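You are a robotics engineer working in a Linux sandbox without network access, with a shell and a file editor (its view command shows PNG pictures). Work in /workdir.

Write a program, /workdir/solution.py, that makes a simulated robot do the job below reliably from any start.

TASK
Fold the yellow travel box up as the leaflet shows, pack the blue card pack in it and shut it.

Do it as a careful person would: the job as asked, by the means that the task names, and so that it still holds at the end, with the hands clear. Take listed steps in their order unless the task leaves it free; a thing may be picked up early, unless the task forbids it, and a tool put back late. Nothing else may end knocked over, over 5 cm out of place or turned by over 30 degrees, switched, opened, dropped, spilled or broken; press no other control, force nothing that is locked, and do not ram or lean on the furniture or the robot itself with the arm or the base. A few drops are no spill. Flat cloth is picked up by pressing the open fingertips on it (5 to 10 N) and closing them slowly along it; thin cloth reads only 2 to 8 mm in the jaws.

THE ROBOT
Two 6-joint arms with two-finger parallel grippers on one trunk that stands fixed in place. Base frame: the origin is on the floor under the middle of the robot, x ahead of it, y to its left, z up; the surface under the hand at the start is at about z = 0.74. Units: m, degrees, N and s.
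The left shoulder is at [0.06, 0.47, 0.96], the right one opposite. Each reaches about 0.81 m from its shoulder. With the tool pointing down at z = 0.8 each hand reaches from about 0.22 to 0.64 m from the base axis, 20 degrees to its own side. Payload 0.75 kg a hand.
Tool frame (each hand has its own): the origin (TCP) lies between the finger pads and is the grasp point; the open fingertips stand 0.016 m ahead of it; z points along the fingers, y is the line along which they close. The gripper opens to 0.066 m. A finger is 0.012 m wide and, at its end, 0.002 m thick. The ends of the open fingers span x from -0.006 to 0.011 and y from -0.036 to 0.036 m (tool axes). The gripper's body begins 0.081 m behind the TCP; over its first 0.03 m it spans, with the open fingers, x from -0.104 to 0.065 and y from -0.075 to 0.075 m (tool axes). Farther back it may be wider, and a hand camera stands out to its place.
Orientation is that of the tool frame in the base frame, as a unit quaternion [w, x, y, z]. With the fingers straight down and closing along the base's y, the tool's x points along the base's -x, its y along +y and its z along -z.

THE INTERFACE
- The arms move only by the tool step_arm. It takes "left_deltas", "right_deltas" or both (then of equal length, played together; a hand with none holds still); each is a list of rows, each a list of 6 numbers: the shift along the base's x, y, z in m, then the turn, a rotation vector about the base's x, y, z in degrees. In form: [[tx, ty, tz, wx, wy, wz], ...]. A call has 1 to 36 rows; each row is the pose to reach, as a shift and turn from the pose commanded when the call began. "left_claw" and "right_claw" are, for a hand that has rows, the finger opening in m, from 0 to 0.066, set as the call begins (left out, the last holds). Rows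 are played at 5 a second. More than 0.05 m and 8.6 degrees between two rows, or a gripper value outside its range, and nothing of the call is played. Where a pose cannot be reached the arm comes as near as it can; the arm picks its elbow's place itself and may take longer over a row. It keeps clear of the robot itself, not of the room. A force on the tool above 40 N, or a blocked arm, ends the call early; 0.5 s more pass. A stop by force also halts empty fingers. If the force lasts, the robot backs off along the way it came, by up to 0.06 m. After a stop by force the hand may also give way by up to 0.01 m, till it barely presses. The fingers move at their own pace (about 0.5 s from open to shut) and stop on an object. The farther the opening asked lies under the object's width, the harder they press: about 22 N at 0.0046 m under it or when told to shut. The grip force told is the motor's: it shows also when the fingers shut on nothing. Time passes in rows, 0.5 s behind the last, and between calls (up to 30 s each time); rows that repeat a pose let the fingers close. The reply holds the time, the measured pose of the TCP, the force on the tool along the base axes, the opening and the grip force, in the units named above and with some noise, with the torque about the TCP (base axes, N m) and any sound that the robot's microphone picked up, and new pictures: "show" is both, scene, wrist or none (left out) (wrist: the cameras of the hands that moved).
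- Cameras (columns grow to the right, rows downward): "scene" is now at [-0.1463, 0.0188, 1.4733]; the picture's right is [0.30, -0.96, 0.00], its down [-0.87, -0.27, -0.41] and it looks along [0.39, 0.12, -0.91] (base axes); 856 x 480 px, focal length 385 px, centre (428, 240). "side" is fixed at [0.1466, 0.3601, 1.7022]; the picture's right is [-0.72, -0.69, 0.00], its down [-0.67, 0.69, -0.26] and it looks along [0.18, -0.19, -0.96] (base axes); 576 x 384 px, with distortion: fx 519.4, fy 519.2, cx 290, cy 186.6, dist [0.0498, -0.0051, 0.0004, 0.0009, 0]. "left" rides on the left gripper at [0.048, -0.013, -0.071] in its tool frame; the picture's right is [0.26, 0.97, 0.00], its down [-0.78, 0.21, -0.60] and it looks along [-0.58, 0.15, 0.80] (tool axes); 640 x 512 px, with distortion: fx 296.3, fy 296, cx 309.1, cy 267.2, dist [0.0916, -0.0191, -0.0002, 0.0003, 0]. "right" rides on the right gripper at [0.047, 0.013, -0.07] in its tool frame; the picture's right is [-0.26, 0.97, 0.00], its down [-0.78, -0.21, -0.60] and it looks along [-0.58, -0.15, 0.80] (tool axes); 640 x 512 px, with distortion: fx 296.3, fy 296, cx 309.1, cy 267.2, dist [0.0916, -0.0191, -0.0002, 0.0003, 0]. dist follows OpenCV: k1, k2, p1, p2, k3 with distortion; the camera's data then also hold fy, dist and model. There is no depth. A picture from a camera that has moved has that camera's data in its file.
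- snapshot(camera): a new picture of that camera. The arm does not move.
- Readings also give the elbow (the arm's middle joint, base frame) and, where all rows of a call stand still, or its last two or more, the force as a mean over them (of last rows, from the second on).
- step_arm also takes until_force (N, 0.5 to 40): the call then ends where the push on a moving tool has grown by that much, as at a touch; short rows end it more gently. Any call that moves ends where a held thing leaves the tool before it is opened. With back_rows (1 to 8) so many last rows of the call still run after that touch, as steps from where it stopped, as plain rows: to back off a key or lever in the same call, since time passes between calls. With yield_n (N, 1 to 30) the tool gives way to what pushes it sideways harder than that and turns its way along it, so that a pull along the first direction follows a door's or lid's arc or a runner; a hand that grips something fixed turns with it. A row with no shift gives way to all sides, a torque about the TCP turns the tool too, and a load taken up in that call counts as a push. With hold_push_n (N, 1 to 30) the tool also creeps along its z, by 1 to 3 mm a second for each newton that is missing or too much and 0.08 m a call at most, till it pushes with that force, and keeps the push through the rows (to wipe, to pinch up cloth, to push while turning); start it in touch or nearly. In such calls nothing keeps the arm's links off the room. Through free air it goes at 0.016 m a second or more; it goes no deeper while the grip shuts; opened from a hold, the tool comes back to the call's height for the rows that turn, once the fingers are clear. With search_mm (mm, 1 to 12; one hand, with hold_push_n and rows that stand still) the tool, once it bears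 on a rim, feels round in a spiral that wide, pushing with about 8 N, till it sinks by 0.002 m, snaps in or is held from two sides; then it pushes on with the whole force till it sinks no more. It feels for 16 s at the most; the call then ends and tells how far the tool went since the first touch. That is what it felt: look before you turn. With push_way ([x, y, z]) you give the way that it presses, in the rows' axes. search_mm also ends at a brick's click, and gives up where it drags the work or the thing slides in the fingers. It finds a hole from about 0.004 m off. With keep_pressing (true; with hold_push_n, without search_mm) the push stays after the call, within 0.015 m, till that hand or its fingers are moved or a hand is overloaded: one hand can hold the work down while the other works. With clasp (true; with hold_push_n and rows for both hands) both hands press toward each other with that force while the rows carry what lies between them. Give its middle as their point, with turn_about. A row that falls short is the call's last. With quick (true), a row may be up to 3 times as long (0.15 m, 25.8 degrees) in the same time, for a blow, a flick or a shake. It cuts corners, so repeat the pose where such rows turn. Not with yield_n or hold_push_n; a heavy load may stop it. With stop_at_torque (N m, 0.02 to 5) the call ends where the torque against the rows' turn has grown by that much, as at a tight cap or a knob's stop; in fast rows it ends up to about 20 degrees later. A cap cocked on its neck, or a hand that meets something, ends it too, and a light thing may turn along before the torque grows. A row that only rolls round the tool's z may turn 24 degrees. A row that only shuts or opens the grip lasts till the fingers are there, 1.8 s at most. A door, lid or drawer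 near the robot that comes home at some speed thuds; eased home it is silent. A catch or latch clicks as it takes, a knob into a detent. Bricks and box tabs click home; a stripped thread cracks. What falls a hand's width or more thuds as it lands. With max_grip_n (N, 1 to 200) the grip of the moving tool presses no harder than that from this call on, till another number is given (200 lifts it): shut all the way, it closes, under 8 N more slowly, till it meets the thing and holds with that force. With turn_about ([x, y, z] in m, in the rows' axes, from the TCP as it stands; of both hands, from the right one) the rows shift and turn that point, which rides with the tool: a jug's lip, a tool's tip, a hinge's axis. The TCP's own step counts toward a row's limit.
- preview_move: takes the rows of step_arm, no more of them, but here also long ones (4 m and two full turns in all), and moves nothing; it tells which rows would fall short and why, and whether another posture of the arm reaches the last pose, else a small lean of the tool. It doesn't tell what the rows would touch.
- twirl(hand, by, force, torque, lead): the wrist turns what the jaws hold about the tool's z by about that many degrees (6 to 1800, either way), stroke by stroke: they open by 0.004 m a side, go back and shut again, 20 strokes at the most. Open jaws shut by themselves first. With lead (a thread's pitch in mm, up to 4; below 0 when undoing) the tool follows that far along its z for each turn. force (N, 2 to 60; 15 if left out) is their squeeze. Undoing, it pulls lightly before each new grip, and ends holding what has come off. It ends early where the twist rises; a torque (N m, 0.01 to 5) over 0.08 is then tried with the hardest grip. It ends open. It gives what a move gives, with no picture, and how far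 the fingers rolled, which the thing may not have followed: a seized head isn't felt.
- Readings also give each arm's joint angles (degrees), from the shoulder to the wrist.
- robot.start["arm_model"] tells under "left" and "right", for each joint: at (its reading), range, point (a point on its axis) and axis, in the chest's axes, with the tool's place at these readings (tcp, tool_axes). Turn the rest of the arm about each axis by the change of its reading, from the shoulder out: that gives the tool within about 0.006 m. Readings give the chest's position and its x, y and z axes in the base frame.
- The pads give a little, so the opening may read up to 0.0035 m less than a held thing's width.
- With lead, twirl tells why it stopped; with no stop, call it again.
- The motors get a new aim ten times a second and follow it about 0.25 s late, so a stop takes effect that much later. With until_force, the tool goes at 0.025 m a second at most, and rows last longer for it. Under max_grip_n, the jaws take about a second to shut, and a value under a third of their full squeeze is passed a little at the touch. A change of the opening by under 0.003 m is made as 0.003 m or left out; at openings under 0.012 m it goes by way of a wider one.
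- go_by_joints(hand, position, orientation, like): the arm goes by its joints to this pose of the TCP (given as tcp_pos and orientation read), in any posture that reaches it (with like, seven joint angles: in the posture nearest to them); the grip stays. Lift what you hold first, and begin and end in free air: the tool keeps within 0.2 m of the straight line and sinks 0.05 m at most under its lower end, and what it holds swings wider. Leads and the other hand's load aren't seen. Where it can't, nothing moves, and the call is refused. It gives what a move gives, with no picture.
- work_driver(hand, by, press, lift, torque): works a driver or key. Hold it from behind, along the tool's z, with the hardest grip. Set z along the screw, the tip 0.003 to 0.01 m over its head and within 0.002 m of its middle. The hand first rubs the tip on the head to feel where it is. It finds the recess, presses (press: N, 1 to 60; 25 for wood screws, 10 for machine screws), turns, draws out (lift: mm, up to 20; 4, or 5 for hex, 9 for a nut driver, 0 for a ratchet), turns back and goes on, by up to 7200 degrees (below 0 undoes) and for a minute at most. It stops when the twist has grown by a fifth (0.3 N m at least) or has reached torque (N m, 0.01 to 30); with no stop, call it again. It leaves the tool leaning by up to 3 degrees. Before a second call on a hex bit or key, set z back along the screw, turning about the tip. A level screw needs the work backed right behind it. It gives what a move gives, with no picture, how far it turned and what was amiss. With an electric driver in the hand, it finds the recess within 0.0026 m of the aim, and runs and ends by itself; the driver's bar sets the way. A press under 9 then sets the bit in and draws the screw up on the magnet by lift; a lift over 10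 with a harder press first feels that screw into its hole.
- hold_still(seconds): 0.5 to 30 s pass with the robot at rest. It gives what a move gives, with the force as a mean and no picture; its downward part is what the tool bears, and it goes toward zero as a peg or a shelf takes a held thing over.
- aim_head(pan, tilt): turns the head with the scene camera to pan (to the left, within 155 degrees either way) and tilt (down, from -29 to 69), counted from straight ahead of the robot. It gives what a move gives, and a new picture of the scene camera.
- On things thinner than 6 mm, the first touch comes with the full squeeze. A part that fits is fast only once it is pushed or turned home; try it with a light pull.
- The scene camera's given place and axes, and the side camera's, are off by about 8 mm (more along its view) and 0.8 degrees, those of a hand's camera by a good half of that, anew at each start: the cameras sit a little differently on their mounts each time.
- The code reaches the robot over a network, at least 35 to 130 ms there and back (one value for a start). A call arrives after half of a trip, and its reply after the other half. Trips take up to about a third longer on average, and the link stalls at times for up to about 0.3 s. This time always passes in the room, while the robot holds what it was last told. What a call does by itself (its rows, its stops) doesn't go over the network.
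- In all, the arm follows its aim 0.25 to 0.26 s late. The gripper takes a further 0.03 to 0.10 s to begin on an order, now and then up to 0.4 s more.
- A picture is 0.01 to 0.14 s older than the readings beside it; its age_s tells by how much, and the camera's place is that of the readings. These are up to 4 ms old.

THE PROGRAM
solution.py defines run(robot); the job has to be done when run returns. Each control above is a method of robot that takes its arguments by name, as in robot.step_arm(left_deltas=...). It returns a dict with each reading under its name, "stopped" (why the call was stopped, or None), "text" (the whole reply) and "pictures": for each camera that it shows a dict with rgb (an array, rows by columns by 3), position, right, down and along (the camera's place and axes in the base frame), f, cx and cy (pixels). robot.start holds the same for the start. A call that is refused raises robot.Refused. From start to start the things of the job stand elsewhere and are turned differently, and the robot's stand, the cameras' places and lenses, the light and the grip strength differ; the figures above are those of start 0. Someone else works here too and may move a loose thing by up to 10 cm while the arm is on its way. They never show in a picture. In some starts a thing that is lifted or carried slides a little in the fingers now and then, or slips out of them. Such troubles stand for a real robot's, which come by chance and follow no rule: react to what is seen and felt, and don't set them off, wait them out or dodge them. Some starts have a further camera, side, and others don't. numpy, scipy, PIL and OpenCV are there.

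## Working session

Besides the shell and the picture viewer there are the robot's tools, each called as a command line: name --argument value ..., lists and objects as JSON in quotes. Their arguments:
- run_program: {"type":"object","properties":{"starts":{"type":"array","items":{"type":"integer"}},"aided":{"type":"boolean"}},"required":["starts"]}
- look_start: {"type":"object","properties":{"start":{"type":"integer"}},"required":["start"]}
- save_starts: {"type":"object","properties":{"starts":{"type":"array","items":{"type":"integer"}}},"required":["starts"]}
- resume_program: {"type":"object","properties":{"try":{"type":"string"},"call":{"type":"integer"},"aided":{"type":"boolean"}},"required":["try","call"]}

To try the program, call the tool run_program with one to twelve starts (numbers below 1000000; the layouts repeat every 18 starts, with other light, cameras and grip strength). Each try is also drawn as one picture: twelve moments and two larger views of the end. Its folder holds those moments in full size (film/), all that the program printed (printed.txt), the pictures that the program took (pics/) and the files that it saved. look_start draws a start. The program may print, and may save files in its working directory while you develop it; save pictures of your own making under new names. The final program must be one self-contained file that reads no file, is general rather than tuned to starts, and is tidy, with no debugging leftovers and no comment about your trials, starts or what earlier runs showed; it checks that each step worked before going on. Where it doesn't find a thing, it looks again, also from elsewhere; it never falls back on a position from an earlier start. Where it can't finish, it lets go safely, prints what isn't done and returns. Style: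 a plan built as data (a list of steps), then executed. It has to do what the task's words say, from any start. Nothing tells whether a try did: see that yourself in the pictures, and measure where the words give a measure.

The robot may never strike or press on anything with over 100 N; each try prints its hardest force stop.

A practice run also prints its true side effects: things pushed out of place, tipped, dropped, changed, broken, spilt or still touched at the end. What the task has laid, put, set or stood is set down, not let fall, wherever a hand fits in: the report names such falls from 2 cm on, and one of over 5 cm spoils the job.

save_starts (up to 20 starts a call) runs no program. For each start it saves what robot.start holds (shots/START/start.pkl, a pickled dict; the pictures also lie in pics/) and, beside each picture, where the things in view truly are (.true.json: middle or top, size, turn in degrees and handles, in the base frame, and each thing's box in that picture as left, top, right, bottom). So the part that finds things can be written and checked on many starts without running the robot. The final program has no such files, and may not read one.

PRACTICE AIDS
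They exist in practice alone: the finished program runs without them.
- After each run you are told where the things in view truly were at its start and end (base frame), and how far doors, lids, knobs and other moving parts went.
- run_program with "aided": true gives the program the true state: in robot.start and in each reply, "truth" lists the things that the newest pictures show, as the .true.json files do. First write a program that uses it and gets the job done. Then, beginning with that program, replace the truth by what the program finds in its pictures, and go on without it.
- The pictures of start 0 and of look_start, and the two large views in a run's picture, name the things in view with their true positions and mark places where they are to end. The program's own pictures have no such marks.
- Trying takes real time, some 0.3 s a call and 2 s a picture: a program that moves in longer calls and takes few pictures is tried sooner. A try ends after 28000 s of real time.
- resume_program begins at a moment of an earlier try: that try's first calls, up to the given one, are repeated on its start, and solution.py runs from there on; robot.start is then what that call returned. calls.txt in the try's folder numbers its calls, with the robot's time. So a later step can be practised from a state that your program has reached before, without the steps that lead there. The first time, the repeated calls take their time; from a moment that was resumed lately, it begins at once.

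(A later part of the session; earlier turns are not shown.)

run_program --starts '[510,511,512,513,514,515]'

```text
start 510: the program ran to its end; ended at 1229 s after 419 calls; force stops 0; side effects: none; picture: runs/127_start510/film.png
truly, at the start (base frame, m): yellow travel box middle [0.353, 0.141, 0.741], turned -51.0 degrees; blue card pack middle [0.401, -0.103, 0.752], turned -70.0 degrees; yellow travel box inside top [0.356, 0.143, 0.742], turned -51.0 degrees; yellow travel box right front ear middle [0.365, 0.004, 0.741], turned to -0.0 degrees (shut 90.0, open 0.0); yellow travel box right wall top middle [0.442, 0.032, 0.741], turned to 0.0 degrees (shut 90.0, open 0.0); yellow travel box right outer wall middle [0.426, 0.052, 0.741], turned to 0.0 degrees (shut 90.0, open 0.0); yellow travel box right inner wall middle [0.458, 0.013, 0.741], turned to 0.0 degrees (shut 90.0, open 0.0); yellow travel box front wall middle [0.292, 0.091, 0.741], turned to 0.0 degrees (shut 90.0, open 0.0); yellow travel box left lid wing middle [0.414, 0.32, 0.741], turned to 0.0 degrees (shut 90.0, open 0.0); yellow travel box right back ear middle [0.485, 0.103, 0.741], turned to 0.0 degrees (shut 90.0, open 0.0); yellow travel box tuck flap middle [0.534, 0.289, 0.741], turned to -0.0 degrees (shut 90.0, open 0.0); yellow travel box lid middle [0.475, 0.241, 0.741], turned to -0.0 degrees (shut 90.0, open 0.0); yellow travel box left back ear middle [0.342, 0.277, 0.741], turned to 0.0 degrees (shut 90.0, open 0.0); yellow travel box back wall middle [0.415, 0.191, 0.741], turned to -0.0 degrees (shut 90.0, open 0.0); yellow travel box left front ear middle [0.222, 0.178, 0.741], turned to -0.0 degrees (shut 90.0, open 0.0); yellow travel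 box right lid wing middle [0.541, 0.166, 0.741], turned to 0.0 degrees (shut 90.0, open 0.0)
truly, at the end (base frame, m): yellow travel box middle [0.354, 0.032, 0.741], turned -89.0 degrees; blue card pack middle [0.351, 0.029, 0.754], turned -89.0 degrees; yellow travel box inside top [0.358, 0.032, 0.742], turned -89.0 degrees; yellow travel box left wall top middle [0.353, 0.12, 0.788], turned to 87.6 degrees (shut 90.0, open 0.0); yellow travel box left front ear middle [0.321, 0.12, 0.763], turned to 89.5 degrees (shut 90.0, open 0.0); yellow travel box left outer wall middle [0.353, 0.123, 0.765], turned to 89.4 degrees (shut 90.0, open 0.0); yellow travel box left inner wall middle [0.353, 0.117, 0.765], turned to 91.5 degrees (shut 90.0, open 0.0); yellow travel box left lid wing middle [0.351, 0.114, 0.769], turned to 89.9 degrees (shut 90.0, open 0.0); yellow travel box left back ear middle [0.384, 0.121, 0.762], turned to 89.5 degrees (shut 90.0, open 0.0); yellow travel box right wall top middle [0.355, -0.057, 0.788], turned to 87.4 degrees (shut 90.0, open 0.0); yellow travel box right front ear middle [0.323, -0.058, 0.763], turned to 89.5 degrees (shut 90.0, open 0.0); yellow travel box right outer wall middle [0.355, -0.059, 0.765], turned to 89.4 degrees (shut 90.0, open 0.0); yellow travel box right inner wall middle [0.355, -0.054, 0.765], turned to 91.7 degrees (shut 90.0, open 0.0); yellow travel box right lid wing middle [0.353, -0.051, 0.769], turned to 89.9 degrees (shut 90.0, open 0.0); yellow travel box right back ear middle [0.386, -0.057, 0.762], turned to 89.5 degrees (shut 90.0, open 0.0); yellow travel box lid middle [0.354, 0.032, 0.786], turned to 91.0 degrees (shut 90.0, open 0.0)
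truly, parts that move: yellow travel box right front ear turns from 90 (shut) to 0 (open) degrees: -0 at the start, -25.2 to 155.9 on the way, 89.5 at the end; yellow travel box right wall top turns from 90 (shut) to 0 (open) degrees: 0 at the start, -0.2 to 101.2 on the way, 87.4 at the end; yellow travel box right outer wall turns from 90 (shut) to 0 (open) degrees: 0 at the start, -0.2 to 90.5 on the way, 89.4 at the end; yellow travel box right inner wall turns from 90 (shut) to 0 (open) degrees: 0 at the start, 0 to 106.2 on the way, 91.7 at the end; yellow travel box front wall turns from 90 (shut) to 0 (open) degrees: 0 at the start, 0 to 147.7 on the way, 89.3 at the end; yellow travel box left lid wing turns from 90 (shut) to 0 (open) degrees: 0 at the start, 0 to 150.6 on the way, 89.9 at the end; yellow travel box right back ear turns from 90 (shut) to 0 (open) degrees: 0 at the start, -24.2 to 150.3 on the way, 89.5 at the end; yellow travel box tuck flap turns from 90 (shut) to 0 (open) degrees: -0 at the start, -0.4 to 111.6 on the way, 88.5 at the end

start 511: the program ran to its end; ended at 1438 s after 456 calls; force stops 0; side effects: none; picture: runs/127_start511/film.png
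truly, at the start (base frame, m): yellow travel box middle [0.233, 0.184, 0.741], turned -96.0 degrees; blue card pack middle [0.325, -0.046, 0.752], turned -80.0 degrees; yellow travel box inside top [0.237, 0.183, 0.742], turned -96.0 degrees; yellow travel box right back ear middle [0.298, 0.063, 0.741], turned to 0.0 degrees (shut 90.0, open 0.0); yellow travel box right inner wall middle [0.215, 0.019, 0.741], turned to 0.0 degrees (shut 90.0, open 0.0); yellow travel box right wall top middle [0.217, 0.044, 0.741], turned to 0.0 degrees (shut 90.0, open 0.0); yellow travel box right outer wall middle [0.22, 0.07, 0.741], turned to 0.0 degrees (shut 90.0, open 0.0); yellow travel box right lid wing middle [0.381, 0.067, 0.741], turned to 0.0 degrees (shut 90.0, open 0.0); yellow travel box back wall middle [0.312, 0.175, 0.741], turned to -0.0 degrees (shut 90.0, open 0.0); yellow travel box left lid wing middle [0.403, 0.265, 0.741], turned to 0.0 degrees (shut 90.0, open 0.0); yellow travel box left back ear middle [0.323, 0.287, 0.741], turned to 0.0 degrees (shut 90.0, open 0.0); yellow travel box lid middle [0.39, 0.167, 0.741], turned to -0.0 degrees (shut 90.0, open 0.0); yellow travel box left inner wall middle [0.251, 0.349, 0.741], turned to 0.0 degrees (shut 90.0, open 0.0); yellow travel box left wall top middle [0.248, 0.323, 0.741], turned to 0.0 degrees (shut 90.0, open 0.0); yellow travel box left outer wall middle [0.245, 0.298, 0.741], turned to -0.0 degrees (shut 90.0, open 0.0); yellow travel box front wall middle [0.154, 0.192, 0.741], turned to 0.0 degrees (shut 90.0, open 0.0)
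truly, at the end (base frame, m): yellow travel box middle [0.359, 0.022, 0.741], turned -90.0 degrees; blue card pack middle [0.352, 0.021, 0.754], turned -90.0 degrees; yellow travel box inside top [0.363, 0.022, 0.742], turned -90.0 degrees; yellow travel box left wall top middle [0.359, 0.111, 0.788], turned to 87.8 degrees (shut 90.0, open 0.0); yellow travel box left front ear middle [0.327, 0.111, 0.763], turned to 89.5 degrees (shut 90.0, open 0.0); yellow travel box left outer wall middle [0.359, 0.113, 0.765], turned to 89.4 degrees (shut 90.0, open 0.0); yellow travel box left inner wall middle [0.359, 0.108, 0.765], turned to 91.4 degrees (shut 90.0, open 0.0); yellow travel box left lid wing middle [0.357, 0.105, 0.769], turned to 90.0 degrees (shut 90.0, open 0.0); yellow travel box left back ear middle [0.391, 0.111, 0.762], turned to 89.5 degrees (shut 90.0, open 0.0); yellow travel box right wall top middle [0.359, -0.067, 0.788], turned to 87.7 degrees (shut 90.0, open 0.0); yellow travel box right outer wall middle [0.359, -0.069, 0.765], turned to 89.4 degrees (shut 90.0, open 0.0); yellow travel box right inner wall middle [0.359, -0.064, 0.765], turned to 91.4 degrees (shut 90.0, open 0.0); yellow travel box right lid wing middle [0.357, -0.061, 0.769], turned to 88.7 degrees (shut 90.0, open 0.0); yellow travel box right back ear middle [0.39, -0.066, 0.762], turned to 89.5 degrees (shut 90.0, open 0.0); yellow travel box lid middle [0.359, 0.022, 0.786], turned to 90.9 degrees (shut 90.0, open 0.0); yellow travel box front wall middle [0.303, 0.022, 0.764], turned to 89.3 degrees (shut 90.0, open 0.0)
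truly, parts that move: yellow travel box right back ear turns from 90 (shut) to 0 (open) degrees: 0 at the start, -23.2 to 154.9 on the way, 89.5 at the end; yellow travel box right inner wall turns from 90 (shut) to 0 (open) degrees: 0 at the start, 0 to 105.5 on the way, 91.4 at the end; yellow travel box right wall top turns from 90 (shut) to 0 (open) degrees: 0 at the start, -0.3 to 102 on the way, 87.7 at the end; yellow travel box right outer wall turns from 90 (shut) to 0 (open) degrees: 0 at the start, -0.2 to 90.6 on the way, 89.4 at the end; yellow travel box right lid wing turns from 90 (shut) to 0 (open) degrees: 0 at the start, -0.2 to 150.7 on the way, 88.7 at the end; yellow travel box back wall turns from 90 (shut) to 0 (open) degrees: -0 at the start, -0 to 119.6 on the way, 91.2 at the end; yellow travel box left lid wing turns from 90 (shut) to 0 (open) degrees: 0 at the start, 0 to 150.6 on the way, 90 at the end; yellow travel box left back ear turns from 90 (shut) to 0 (open) degrees: 0 at the start, -23.2 to 149.4 on the way, 89.5 at the end

start 512: the program ran to its end; ended at 1355 s after 439 calls; force stops 0; side effects: none; picture: runs/127_start512/film.png
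truly, at the start (base frame, m): yellow travel box middle [0.328, 0.211, 0.741], turned -54.0 degrees; blue card pack middle [0.323, -0.13, 0.752], turned -105.0 degrees; yellow travel box inside top [0.331, 0.213, 0.742], turned -54.0 degrees; yellow travel box right front ear middle [0.332, 0.074, 0.741], turned to -0.0 degrees (shut 90.0, open 0.0); yellow travel box left lid wing middle [0.399, 0.386, 0.741], turned to 0.0 degrees (shut 90.0, open 0.0); yellow travel box left back ear middle [0.324, 0.348, 0.741], turned to 0.0 degrees (shut 90.0, open 0.0); yellow travel box right inner wall middle [0.426, 0.078, 0.741], turned to 0.0 degrees (shut 90.0, open 0.0); yellow travel box right wall top middle [0.411, 0.098, 0.741], turned to 0.0 degrees (shut 90.0, open 0.0); yellow travel box right outer wall middle [0.396, 0.119, 0.741], turned to 0.0 degrees (shut 90.0, open 0.0); yellow travel box left wall top middle [0.245, 0.324, 0.741], turned to 0.0 degrees (shut 90.0, open 0.0); yellow travel box left inner wall middle [0.23, 0.345, 0.741], turned to 0.0 degrees (shut 90.0, open 0.0); yellow travel box left outer wall middle [0.26, 0.303, 0.741], turned to -0.0 degrees (shut 90.0, open 0.0); yellow travel box lid middle [0.455, 0.305, 0.741], turned to -0.0 degrees (shut 90.0, open 0.0); yellow travel box back wall middle [0.392, 0.258, 0.741], turned to -0.0 degrees (shut 90.0, open 0.0); yellow travel box tuck flap middle [0.516, 0.349, 0.741], turned to -0.0 degrees (shut 90.0, open 0.0); yellow travel box front wall middle [0.264, 0.164, 0.741], turned to 0.0 degrees (shut 90.0, open 0.0)
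truly, at the end (base frame, m): yellow travel box middle [0.35, 0.03, 0.741], turned -88.0 degrees; blue card pack middle [0.345, 0.029, 0.754], turned -89.0 degrees; yellow travel box inside top [0.354, 0.03, 0.742], turned -88.0 degrees; yellow travel box left wall top middle [0.347, 0.119, 0.788], turned to 87.6 degrees (shut 90.0, open 0.0); yellow travel box left front ear middle [0.315, 0.117, 0.763], turned to 89.5 degrees (shut 90.0, open 0.0); yellow travel box left outer wall middle [0.347, 0.121, 0.765], turned to 89.4 degrees (shut 90.0, open 0.0); yellow travel box left inner wall middle [0.347, 0.116, 0.765], turned to 91.5 degrees (shut 90.0, open 0.0); yellow travel box left lid wing middle [0.346, 0.112, 0.769], turned to 90.2 degrees (shut 90.0, open 0.0); yellow travel box left back ear middle [0.378, 0.12, 0.763], turned to 89.5 degrees (shut 90.0, open 0.0); yellow travel box right wall top middle [0.354, -0.059, 0.788], turned to 87.8 degrees (shut 90.0, open 0.0); yellow travel box right front ear middle [0.322, -0.06, 0.763], turned to 89.5 degrees (shut 90.0, open 0.0); yellow travel box right outer wall middle [0.354, -0.061, 0.765], turned to 89.4 degrees (shut 90.0, open 0.0); yellow travel box right inner wall middle [0.354, -0.056, 0.765], turned to 91.3 degrees (shut 90.0, open 0.0); yellow travel box right lid wing middle [0.352, -0.053, 0.769], turned to 88.7 degrees (shut 90.0, open 0.0); yellow travel box right back ear middle [0.385, -0.058, 0.763], turned to 89.5 degrees (shut 90.0, open 0.0); yellow travel box lid middle [0.351, 0.03, 0.786], turned to 91.2 degrees (shut 90.0, open 0.0)
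truly, parts that move: yellow travel box right front ear turns from 90 (shut) to 0 (open) degrees: -0 at the start, -25.4 to 157.3 on the way, 89.5 at the end; yellow travel box left lid wing turns from 90 (shut) to 0 (open) degrees: 0 at the start, -0.1 to 151 on the way, 90.2 at the end; yellow travel box left back ear turns from 90 (shut) to 0 (open) degrees: 0 at the start, -22.8 to 152.3 on the way, 89.5 at the end; yellow travel box right inner wall turns from 90 (shut) to 0 (open) degrees: 0 at the start, 0 to 106 on the way, 91.3 at the end; yellow travel box right wall top turns from 90 (shut) to 0 (open) degrees: 0 at the start, -0.3 to 102.5 on the way, 87.8 at the end; yellow travel box right outer wall turns from 90 (shut) to 0 (open) degrees: 0 at the start, -0.2 to 90.6 on the way, 89.4 at the end; yellow travel box left wall top turns from 90 (shut) to 0 (open) degrees: 0 at the start, -0.2 to 102.3 on the way, 87.6 at the end; yellow travel box left inner wall turns from 90 (shut) to 0 (open) degrees: 0 at the start, 0 to 104.3 on the way, 91.5 at the end

start 513: the program ran to its end; ended at 1387 s after 461 calls; force stops 0; side effects: none; picture: runs/127_start513/film.png
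truly, at the start (base frame, m): yellow travel box middle [0.285, 0.012, 0.741], turned -73.0 degrees; blue card pack middle [0.357, -0.223, 0.752], turned -120.0 degrees; yellow travel box inside top [0.289, 0.013, 0.742], turned -73.0 degrees; yellow travel box left back ear middle [0.326, 0.143, 0.741], turned to 0.0 degrees (shut 90.0, open 0.0); yellow travel box back wall middle [0.361, 0.036, 0.741], turned to -0.0 degrees (shut 90.0, open 0.0); yellow travel box left lid wing middle [0.408, 0.155, 0.741], turned to 0.0 degrees (shut 90.0, open 0.0); yellow travel box left outer wall middle [0.251, 0.121, 0.741], turned to -0.0 degrees (shut 90.0, open 0.0); yellow travel box lid middle [0.436, 0.059, 0.741], turned to -0.0 degrees (shut 90.0, open 0.0); yellow travel box left wall top middle [0.243, 0.146, 0.741], turned to 0.0 degrees (shut 90.0, open 0.0); yellow travel box left inner wall middle [0.236, 0.17, 0.741], turned to 0.0 degrees (shut 90.0, open 0.0); yellow travel box right inner wall middle [0.334, -0.146, 0.741], turned to 0.0 degrees (shut 90.0, open 0.0); yellow travel box right wall top middle [0.327, -0.122, 0.741], turned to 0.0 degrees (shut 90.0, open 0.0); yellow travel box left front ear middle [0.177, 0.096, 0.741], turned to -0.0 degrees (shut 90.0, open 0.0); yellow travel box tuck flap middle [0.508, 0.081, 0.741], turned to 0.0 degrees (shut 90.0, open 0.0); yellow travel box front wall middle [0.209, -0.012, 0.741], turned to 0.0 degrees (shut 90.0, open 0.0); yellow travel box right back ear middle [0.393, -0.072, 0.741], turned to 0.0 degrees (shut 90.0, open 0.0)
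truly, at the end (base frame, m): yellow travel box middle [0.357, 0.029, 0.741], turned -91.0 degrees; blue card pack middle [0.352, 0.023, 0.754], turned -91.0 degrees; yellow travel box inside top [0.361, 0.029, 0.742], turned -91.0 degrees; yellow travel box left wall top middle [0.359, 0.118, 0.788], turned to 87.5 degrees (shut 90.0, open 0.0); yellow travel box left front ear middle [0.327, 0.118, 0.763], turned to 89.5 degrees (shut 90.0, open 0.0); yellow travel box left outer wall middle [0.359, 0.12, 0.765], turned to 89.4 degrees (shut 90.0, open 0.0); yellow travel box left inner wall middle [0.359, 0.115, 0.765], turned to 91.6 degrees (shut 90.0, open 0.0); yellow travel box left lid wing middle [0.357, 0.111, 0.769], turned to 90.2 degrees (shut 90.0, open 0.0); yellow travel box left back ear middle [0.39, 0.117, 0.763], turned to 89.5 degrees (shut 90.0, open 0.0); yellow travel box right wall top middle [0.356, -0.06, 0.788], turned to 87.8 degrees (shut 90.0, open 0.0); yellow travel box right front ear middle [0.324, -0.059, 0.763], turned to 89.5 degrees (shut 90.0, open 0.0); yellow travel box right outer wall middle [0.356, -0.062, 0.765], turned to 89.4 degrees (shut 90.0, open 0.0); yellow travel box right inner wall middle [0.356, -0.057, 0.765], turned to 91.3 degrees (shut 90.0, open 0.0); yellow travel box right lid wing middle [0.354, -0.054, 0.769], turned to 89.7 degrees (shut 90.0, open 0.0); yellow travel box right back ear middle [0.387, -0.06, 0.763], turned to 89.5 degrees (shut 90.0, open 0.0); yellow travel box lid middle [0.358, 0.029, 0.786], turned to 91.2 degrees (shut 90.0, open 0.0)
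truly, parts that move: yellow travel box left back ear turns from 90 (shut) to 0 (open) degrees: 0 at the start, -24.2 to 150 on the way, 89.5 at the end; yellow travel box back wall turns from 90 (shut) to 0 (open) degrees: -0 at the start, -0.1 to 96.4 on the way, 90.9 at the end; yellow travel box left lid wing turns from 90 (shut) to 0 (open) degrees: 0 at the start, 0 to 150.9 on the way, 90.2 at the end; yellow travel box left outer wall turns from 90 (shut) to 0 (open) degrees: -0 at the start, -2.8 to 90.5 on the way, 89.4 at the end; yellow travel box lid turns from 90 (shut) to 0 (open) degrees: -0 at the start, -43.7 to 91.3 on the way, 91.2 at the end; yellow travel box left wall top turns from 90 (shut) to 0 (open) degrees: 0 at the start, -0.1 to 101.5 on the way, 87.5 at the end; yellow travel box left inner wall turns from 90 (shut) to 0 (open) degrees: 0 at the start, 0 to 99.8 on the way, 91.6 at the end; yellow travel box right inner wall turns from 90 (shut) to 0 (open) degrees: 0 at the start, 0 to 106 on the way, 91.3 at the end

start 514: the program ran to its end; ended at 1398 s after 463 calls; force stops 0; side effects: none; picture: runs/127_start514/film.png
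truly, at the start (base frame, m): yellow travel box middle [0.398, 0.168, 0.741], turned -76.0 degrees; blue card pack middle [0.419, -0.208, 0.752], turned -86.0 degrees; yellow travel box inside top [0.402, 0.169, 0.742], turned -76.0 degrees; yellow travel box left outer wall middle [0.37, 0.279, 0.741], turned to -0.0 degrees (shut 90.0, open 0.0); yellow travel box left back ear middle [0.446, 0.297, 0.741], turned to 0.0 degrees (shut 90.0, open 0.0); yellow travel box left wall top middle [0.364, 0.304, 0.741], turned to 0.0 degrees (shut 90.0, open 0.0); yellow travel box left inner wall middle [0.357, 0.329, 0.741], turned to 0.0 degrees (shut 90.0, open 0.0); yellow travel box back wall middle [0.476, 0.188, 0.741], turned to -0.0 degrees (shut 90.0, open 0.0); yellow travel box left front ear middle [0.295, 0.258, 0.741], turned to -0.0 degrees (shut 90.0, open 0.0); yellow travel box left lid wing middle [0.529, 0.305, 0.741], turned to 0.0 degrees (shut 90.0, open 0.0); yellow travel box front wall middle [0.322, 0.149, 0.741], turned to 0.0 degrees (shut 90.0, open 0.0); yellow travel box lid middle [0.551, 0.207, 0.741], turned to -0.0 degrees (shut 90.0, open 0.0); yellow travel box right outer wall middle [0.427, 0.057, 0.741], turned to 0.0 degrees (shut 90.0, open 0.0); yellow travel box right front ear middle [0.351, 0.04, 0.741], turned to -0.0 degrees (shut 90.0, open 0.0); yellow travel box right back ear middle [0.502, 0.079, 0.741], turned to 0.0 degrees (shut 90.0, open 0.0); yellow travel box tuck flap middle [0.624, 0.226, 0.741], turned to -0.0 degrees (shut 90.0, open 0.0)
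truly, at the end (base frame, m): yellow travel box middle [0.361, 0.022, 0.741], turned -89.0 degrees; blue card pack middle [0.356, 0.021, 0.754], turned -90.0 degrees; yellow travel box inside top [0.365, 0.022, 0.742], turned -89.0 degrees; yellow travel box left wall top middle [0.36, 0.111, 0.788], turned to 87.6 degrees (shut 90.0, open 0.0); yellow travel box left front ear middle [0.328, 0.11, 0.763], turned to 89.5 degrees (shut 90.0, open 0.0); yellow travel box left outer wall middle [0.36, 0.113, 0.765], turned to 89.4 degrees (shut 90.0, open 0.0); yellow travel box left inner wall middle [0.36, 0.108, 0.765], turned to 91.5 degrees (shut 90.0, open 0.0); yellow travel box left lid wing middle [0.359, 0.104, 0.769], turned to 90.1 degrees (shut 90.0, open 0.0); yellow travel box left back ear middle [0.391, 0.111, 0.763], turned to 89.5 degrees (shut 90.0, open 0.0); yellow travel box right wall top middle [0.362, -0.067, 0.788], turned to 88.2 degrees (shut 90.0, open 0.0); yellow travel box right front ear middle [0.33, -0.067, 0.763], turned to 89.5 degrees (shut 90.0, open 0.0); yellow travel box right outer wall middle [0.362, -0.069, 0.765], turned to 89.4 degrees (shut 90.0, open 0.0); yellow travel box right inner wall middle [0.362, -0.064, 0.765], turned to 90.9 degrees (shut 90.0, open 0.0); yellow travel box right lid wing middle [0.36, -0.061, 0.769], turned to 89.7 degrees (shut 90.0, open 0.0); yellow travel box right back ear middle [0.393, -0.066, 0.763], turned to 89.5 degrees (shut 90.0, open 0.0); yellow travel box lid middle [0.361, 0.022, 0.786], turned to 91.2 degrees (shut 90.0, open 0.0)
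truly, parts that move: yellow travel box left outer wall turns from 90 (shut) to 0 (open) degrees: -0 at the start, -3.4 to 90.5 on the way, 89.4 at the end; yellow travel box left back ear turns from 90 (shut) to 0 (open) degrees: 0 at the start, -22.2 to 151 on the way, 89.5 at the end; yellow travel box left wall top turns from 90 (shut) to 0 (open) degrees: 0 at the start, -0.4 to 101.6 on the way, 87.6 at the end; yellow travel box left inner wall turns from 90 (shut) to 0 (open) degrees: 0 at the start, 0 to 101.9 on the way, 91.5 at the end; yellow travel box back wall turns from 90 (shut) to 0 (open) degrees: -0 at the start, -0.1 to 96.1 on the way, 90.9 at the end; yellow travel box left front ear turns from 90 (shut) to 0 (open) degrees: -0 at the start, -26.5 to 153.9 on the way, 89.5 at the end; yellow travel box left lid wing turns from 90 (shut) to 0 (open) degrees: 0 at the start, 0 to 150.8 on the way, 90.1 at the end; yellow travel box front wall turns from 90 (shut) to 0 (open) degrees: 0 at the start, 0 to 148.2 on the way, 89.4 at the end

start 515: the program ran to its end; ended at 1259 s after 411 calls; force stops 0; side effects: none; picture: runs/127_start515/film.png
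truly, at the start (base frame, m): yellow travel box middle [0.426, 0.14, 0.741], turned -52.0 degrees; blue card pack middle [0.419, -0.144, 0.752], turned -61.0 degrees; yellow travel box inside top [0.429, 0.142, 0.742], turned -52.0 degrees; yellow travel box right front ear middle [0.434, 0.003, 0.741], turned to -0.0 degrees (shut 90.0, open 0.0); yellow travel box left outer wall middle [0.355, 0.23, 0.741], turned to -0.0 degrees (shut 90.0, open 0.0); yellow travel box left wall top middle [0.339, 0.25, 0.741], turned to 0.0 degrees (shut 90.0, open 0.0); yellow travel box front wall middle [0.364, 0.091, 0.741], turned to 0.0 degrees (shut 90.0, open 0.0); yellow travel box left inner wall middle [0.323, 0.27, 0.741], turned to 0.0 degrees (shut 90.0, open 0.0); yellow travel box left front ear middle [0.295, 0.18, 0.741], turned to -0.0 degrees (shut 90.0, open 0.0); yellow travel box left back ear middle [0.417, 0.277, 0.741], turned to 0.0 degrees (shut 90.0, open 0.0); yellow travel box right wall top middle [0.513, 0.03, 0.741], turned to 0.0 degrees (shut 90.0, open 0.0); yellow travel box right outer wall middle [0.497, 0.05, 0.741], turned to 0.0 degrees (shut 90.0, open 0.0); yellow travel box right inner wall middle [0.528, 0.01, 0.741], turned to 0.0 degrees (shut 90.0, open 0.0); yellow travel box back wall middle [0.488, 0.189, 0.741], turned to -0.0 degrees (shut 90.0, open 0.0); yellow travel box left lid wing middle [0.49, 0.318, 0.741], turned to 0.0 degrees (shut 90.0, open 0.0); yellow travel box lid middle [0.55, 0.238, 0.741], turned to -0.0 degrees (shut 90.0, open 0.0)
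truly, at the end (base frame, m): yellow travel box middle [0.357, 0.029, 0.741], turned -89.0 degrees; blue card pack middle [0.353, 0.026, 0.754], turned -89.0 degrees; yellow travel box inside top [0.361, 0.029, 0.742], turned -89.0 degrees; yellow travel box left wall top middle [0.357, 0.118, 0.788], turned to 87.7 degrees (shut 90.0, open 0.0); yellow travel box left front ear middle [0.325, 0.118, 0.763], turned to 89.5 degrees (shut 90.0, open 0.0); yellow travel box left outer wall middle [0.357, 0.12, 0.765], turned to 89.4 degrees (shut 90.0, open 0.0); yellow travel box left inner wall middle [0.357, 0.115, 0.765], turned to 91.4 degrees (shut 90.0, open 0.0); yellow travel box left lid wing middle [0.355, 0.112, 0.769], turned to 90.6 degrees (shut 90.0, open 0.0); yellow travel box left back ear middle [0.388, 0.118, 0.762], turned to 89.5 degrees (shut 90.0, open 0.0); yellow travel box right wall top middle [0.358, -0.059, 0.788], turned to 88.0 degrees (shut 90.0, open 0.0); yellow travel box right front ear middle [0.326, -0.06, 0.763], turned to 89.5 degrees (shut 90.0, open 0.0); yellow travel box right outer wall middle [0.358, -0.062, 0.765], turned to 89.4 degrees (shut 90.0, open 0.0); yellow travel box right inner wall middle [0.358, -0.057, 0.765], turned to 91.1 degrees (shut 90.0, open 0.0); yellow travel box right lid wing middle [0.356, -0.054, 0.769], turned to 88.7 degrees (shut 90.0, open 0.0); yellow travel box right back ear middle [0.39, -0.059, 0.762], turned to 89.5 degrees (shut 90.0, open 0.0); yellow travel box lid middle [0.358, 0.029, 0.786], turned to 90.9 degrees (shut 90.0, open 0.0)
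truly, parts that move: yellow travel box right front ear turns from 90 (shut) to 0 (open) degrees: -0 at the start, -27.7 to 158.5 on the way, 89.5 at the end; yellow travel box left outer wall turns from 90 (shut) to 0 (open) degrees: -0 at the start, -0.1 to 90.5 on the way, 89.4 at the end; yellow travel box left wall top turns from 90 (shut) to 0 (open) degrees: 0 at the start, -0.4 to 101.5 on the way, 87.7 at the end; yellow travel box front wall turns from 90 (shut) to 0 (open) degrees: 0 at the start, 0 to 149.5 on the way, 89.2 at the end; yellow travel box left inner wall turns from 90 (shut) to 0 (open) degrees: 0 at the start, 0 to 105.7 on the way, 91.4 at the end; yellow travel box left front ear turns from 90 (shut) to 0 (open) degrees: -0 at the start, -27.7 to 158.8 on the way, 89.5 at the end; yellow travel box left back ear turns from 90 (shut) to 0 (open) degrees: 0 at the start, -24.9 to 151 on the way, 89.5 at the end; yellow travel box right wall top turns from 90 (shut) to 0 (open) degrees: 0 at the start, -0.2 to 101.2 on the way, 88 at the end
```

```bash
cd /workdir; cmp solution.py final_v3.py && echo same; ls runs/127_start510 runs/127_start510/film; for d in runs/126_* runs/127_*; do echo "$d: $(cat $d/printed.txt | tr '\n' ' ') | clicks $(grep -o click $d/calls.txt | wc -l)"; done; sed -n 1,3p runs/127_start510/calls.txt | cut -c1-300
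```

```text
same
runs/127_start510:
calls.txt
film
film.png
pics
printed.txt
solution.py

runs/127_start510/film:
00_0s.png
01_24s.png
02_78s.png
03_123s.png
04_232s.png
05_363s.png
06_516s.png
07_686s.png
08_846s.png
09_995s.png
10_1169s.png
11_1229s.png
runs/126_start504:  | clicks 0
runs/126_start505:  | clicks 0
runs/126_start506: Trying to square the blank up: the right hand has no room to work.  | clicks 0
runs/126_start507:  | clicks 0
runs/126_start508:  | clicks 0
runs/126_start509:  | clicks 0
runs/127_start510:  | clicks 0
runs/127_start511:  | clicks 0
runs/127_start512:  | clicks 0
runs/127_start513:  | clicks 0
runs/127_start514:  | clicks 0
runs/127_start515:  | clicks 0
1 1.6 s go_by_joints
2 3.8 s go_by_joints
3 5.0 s aim_head
```

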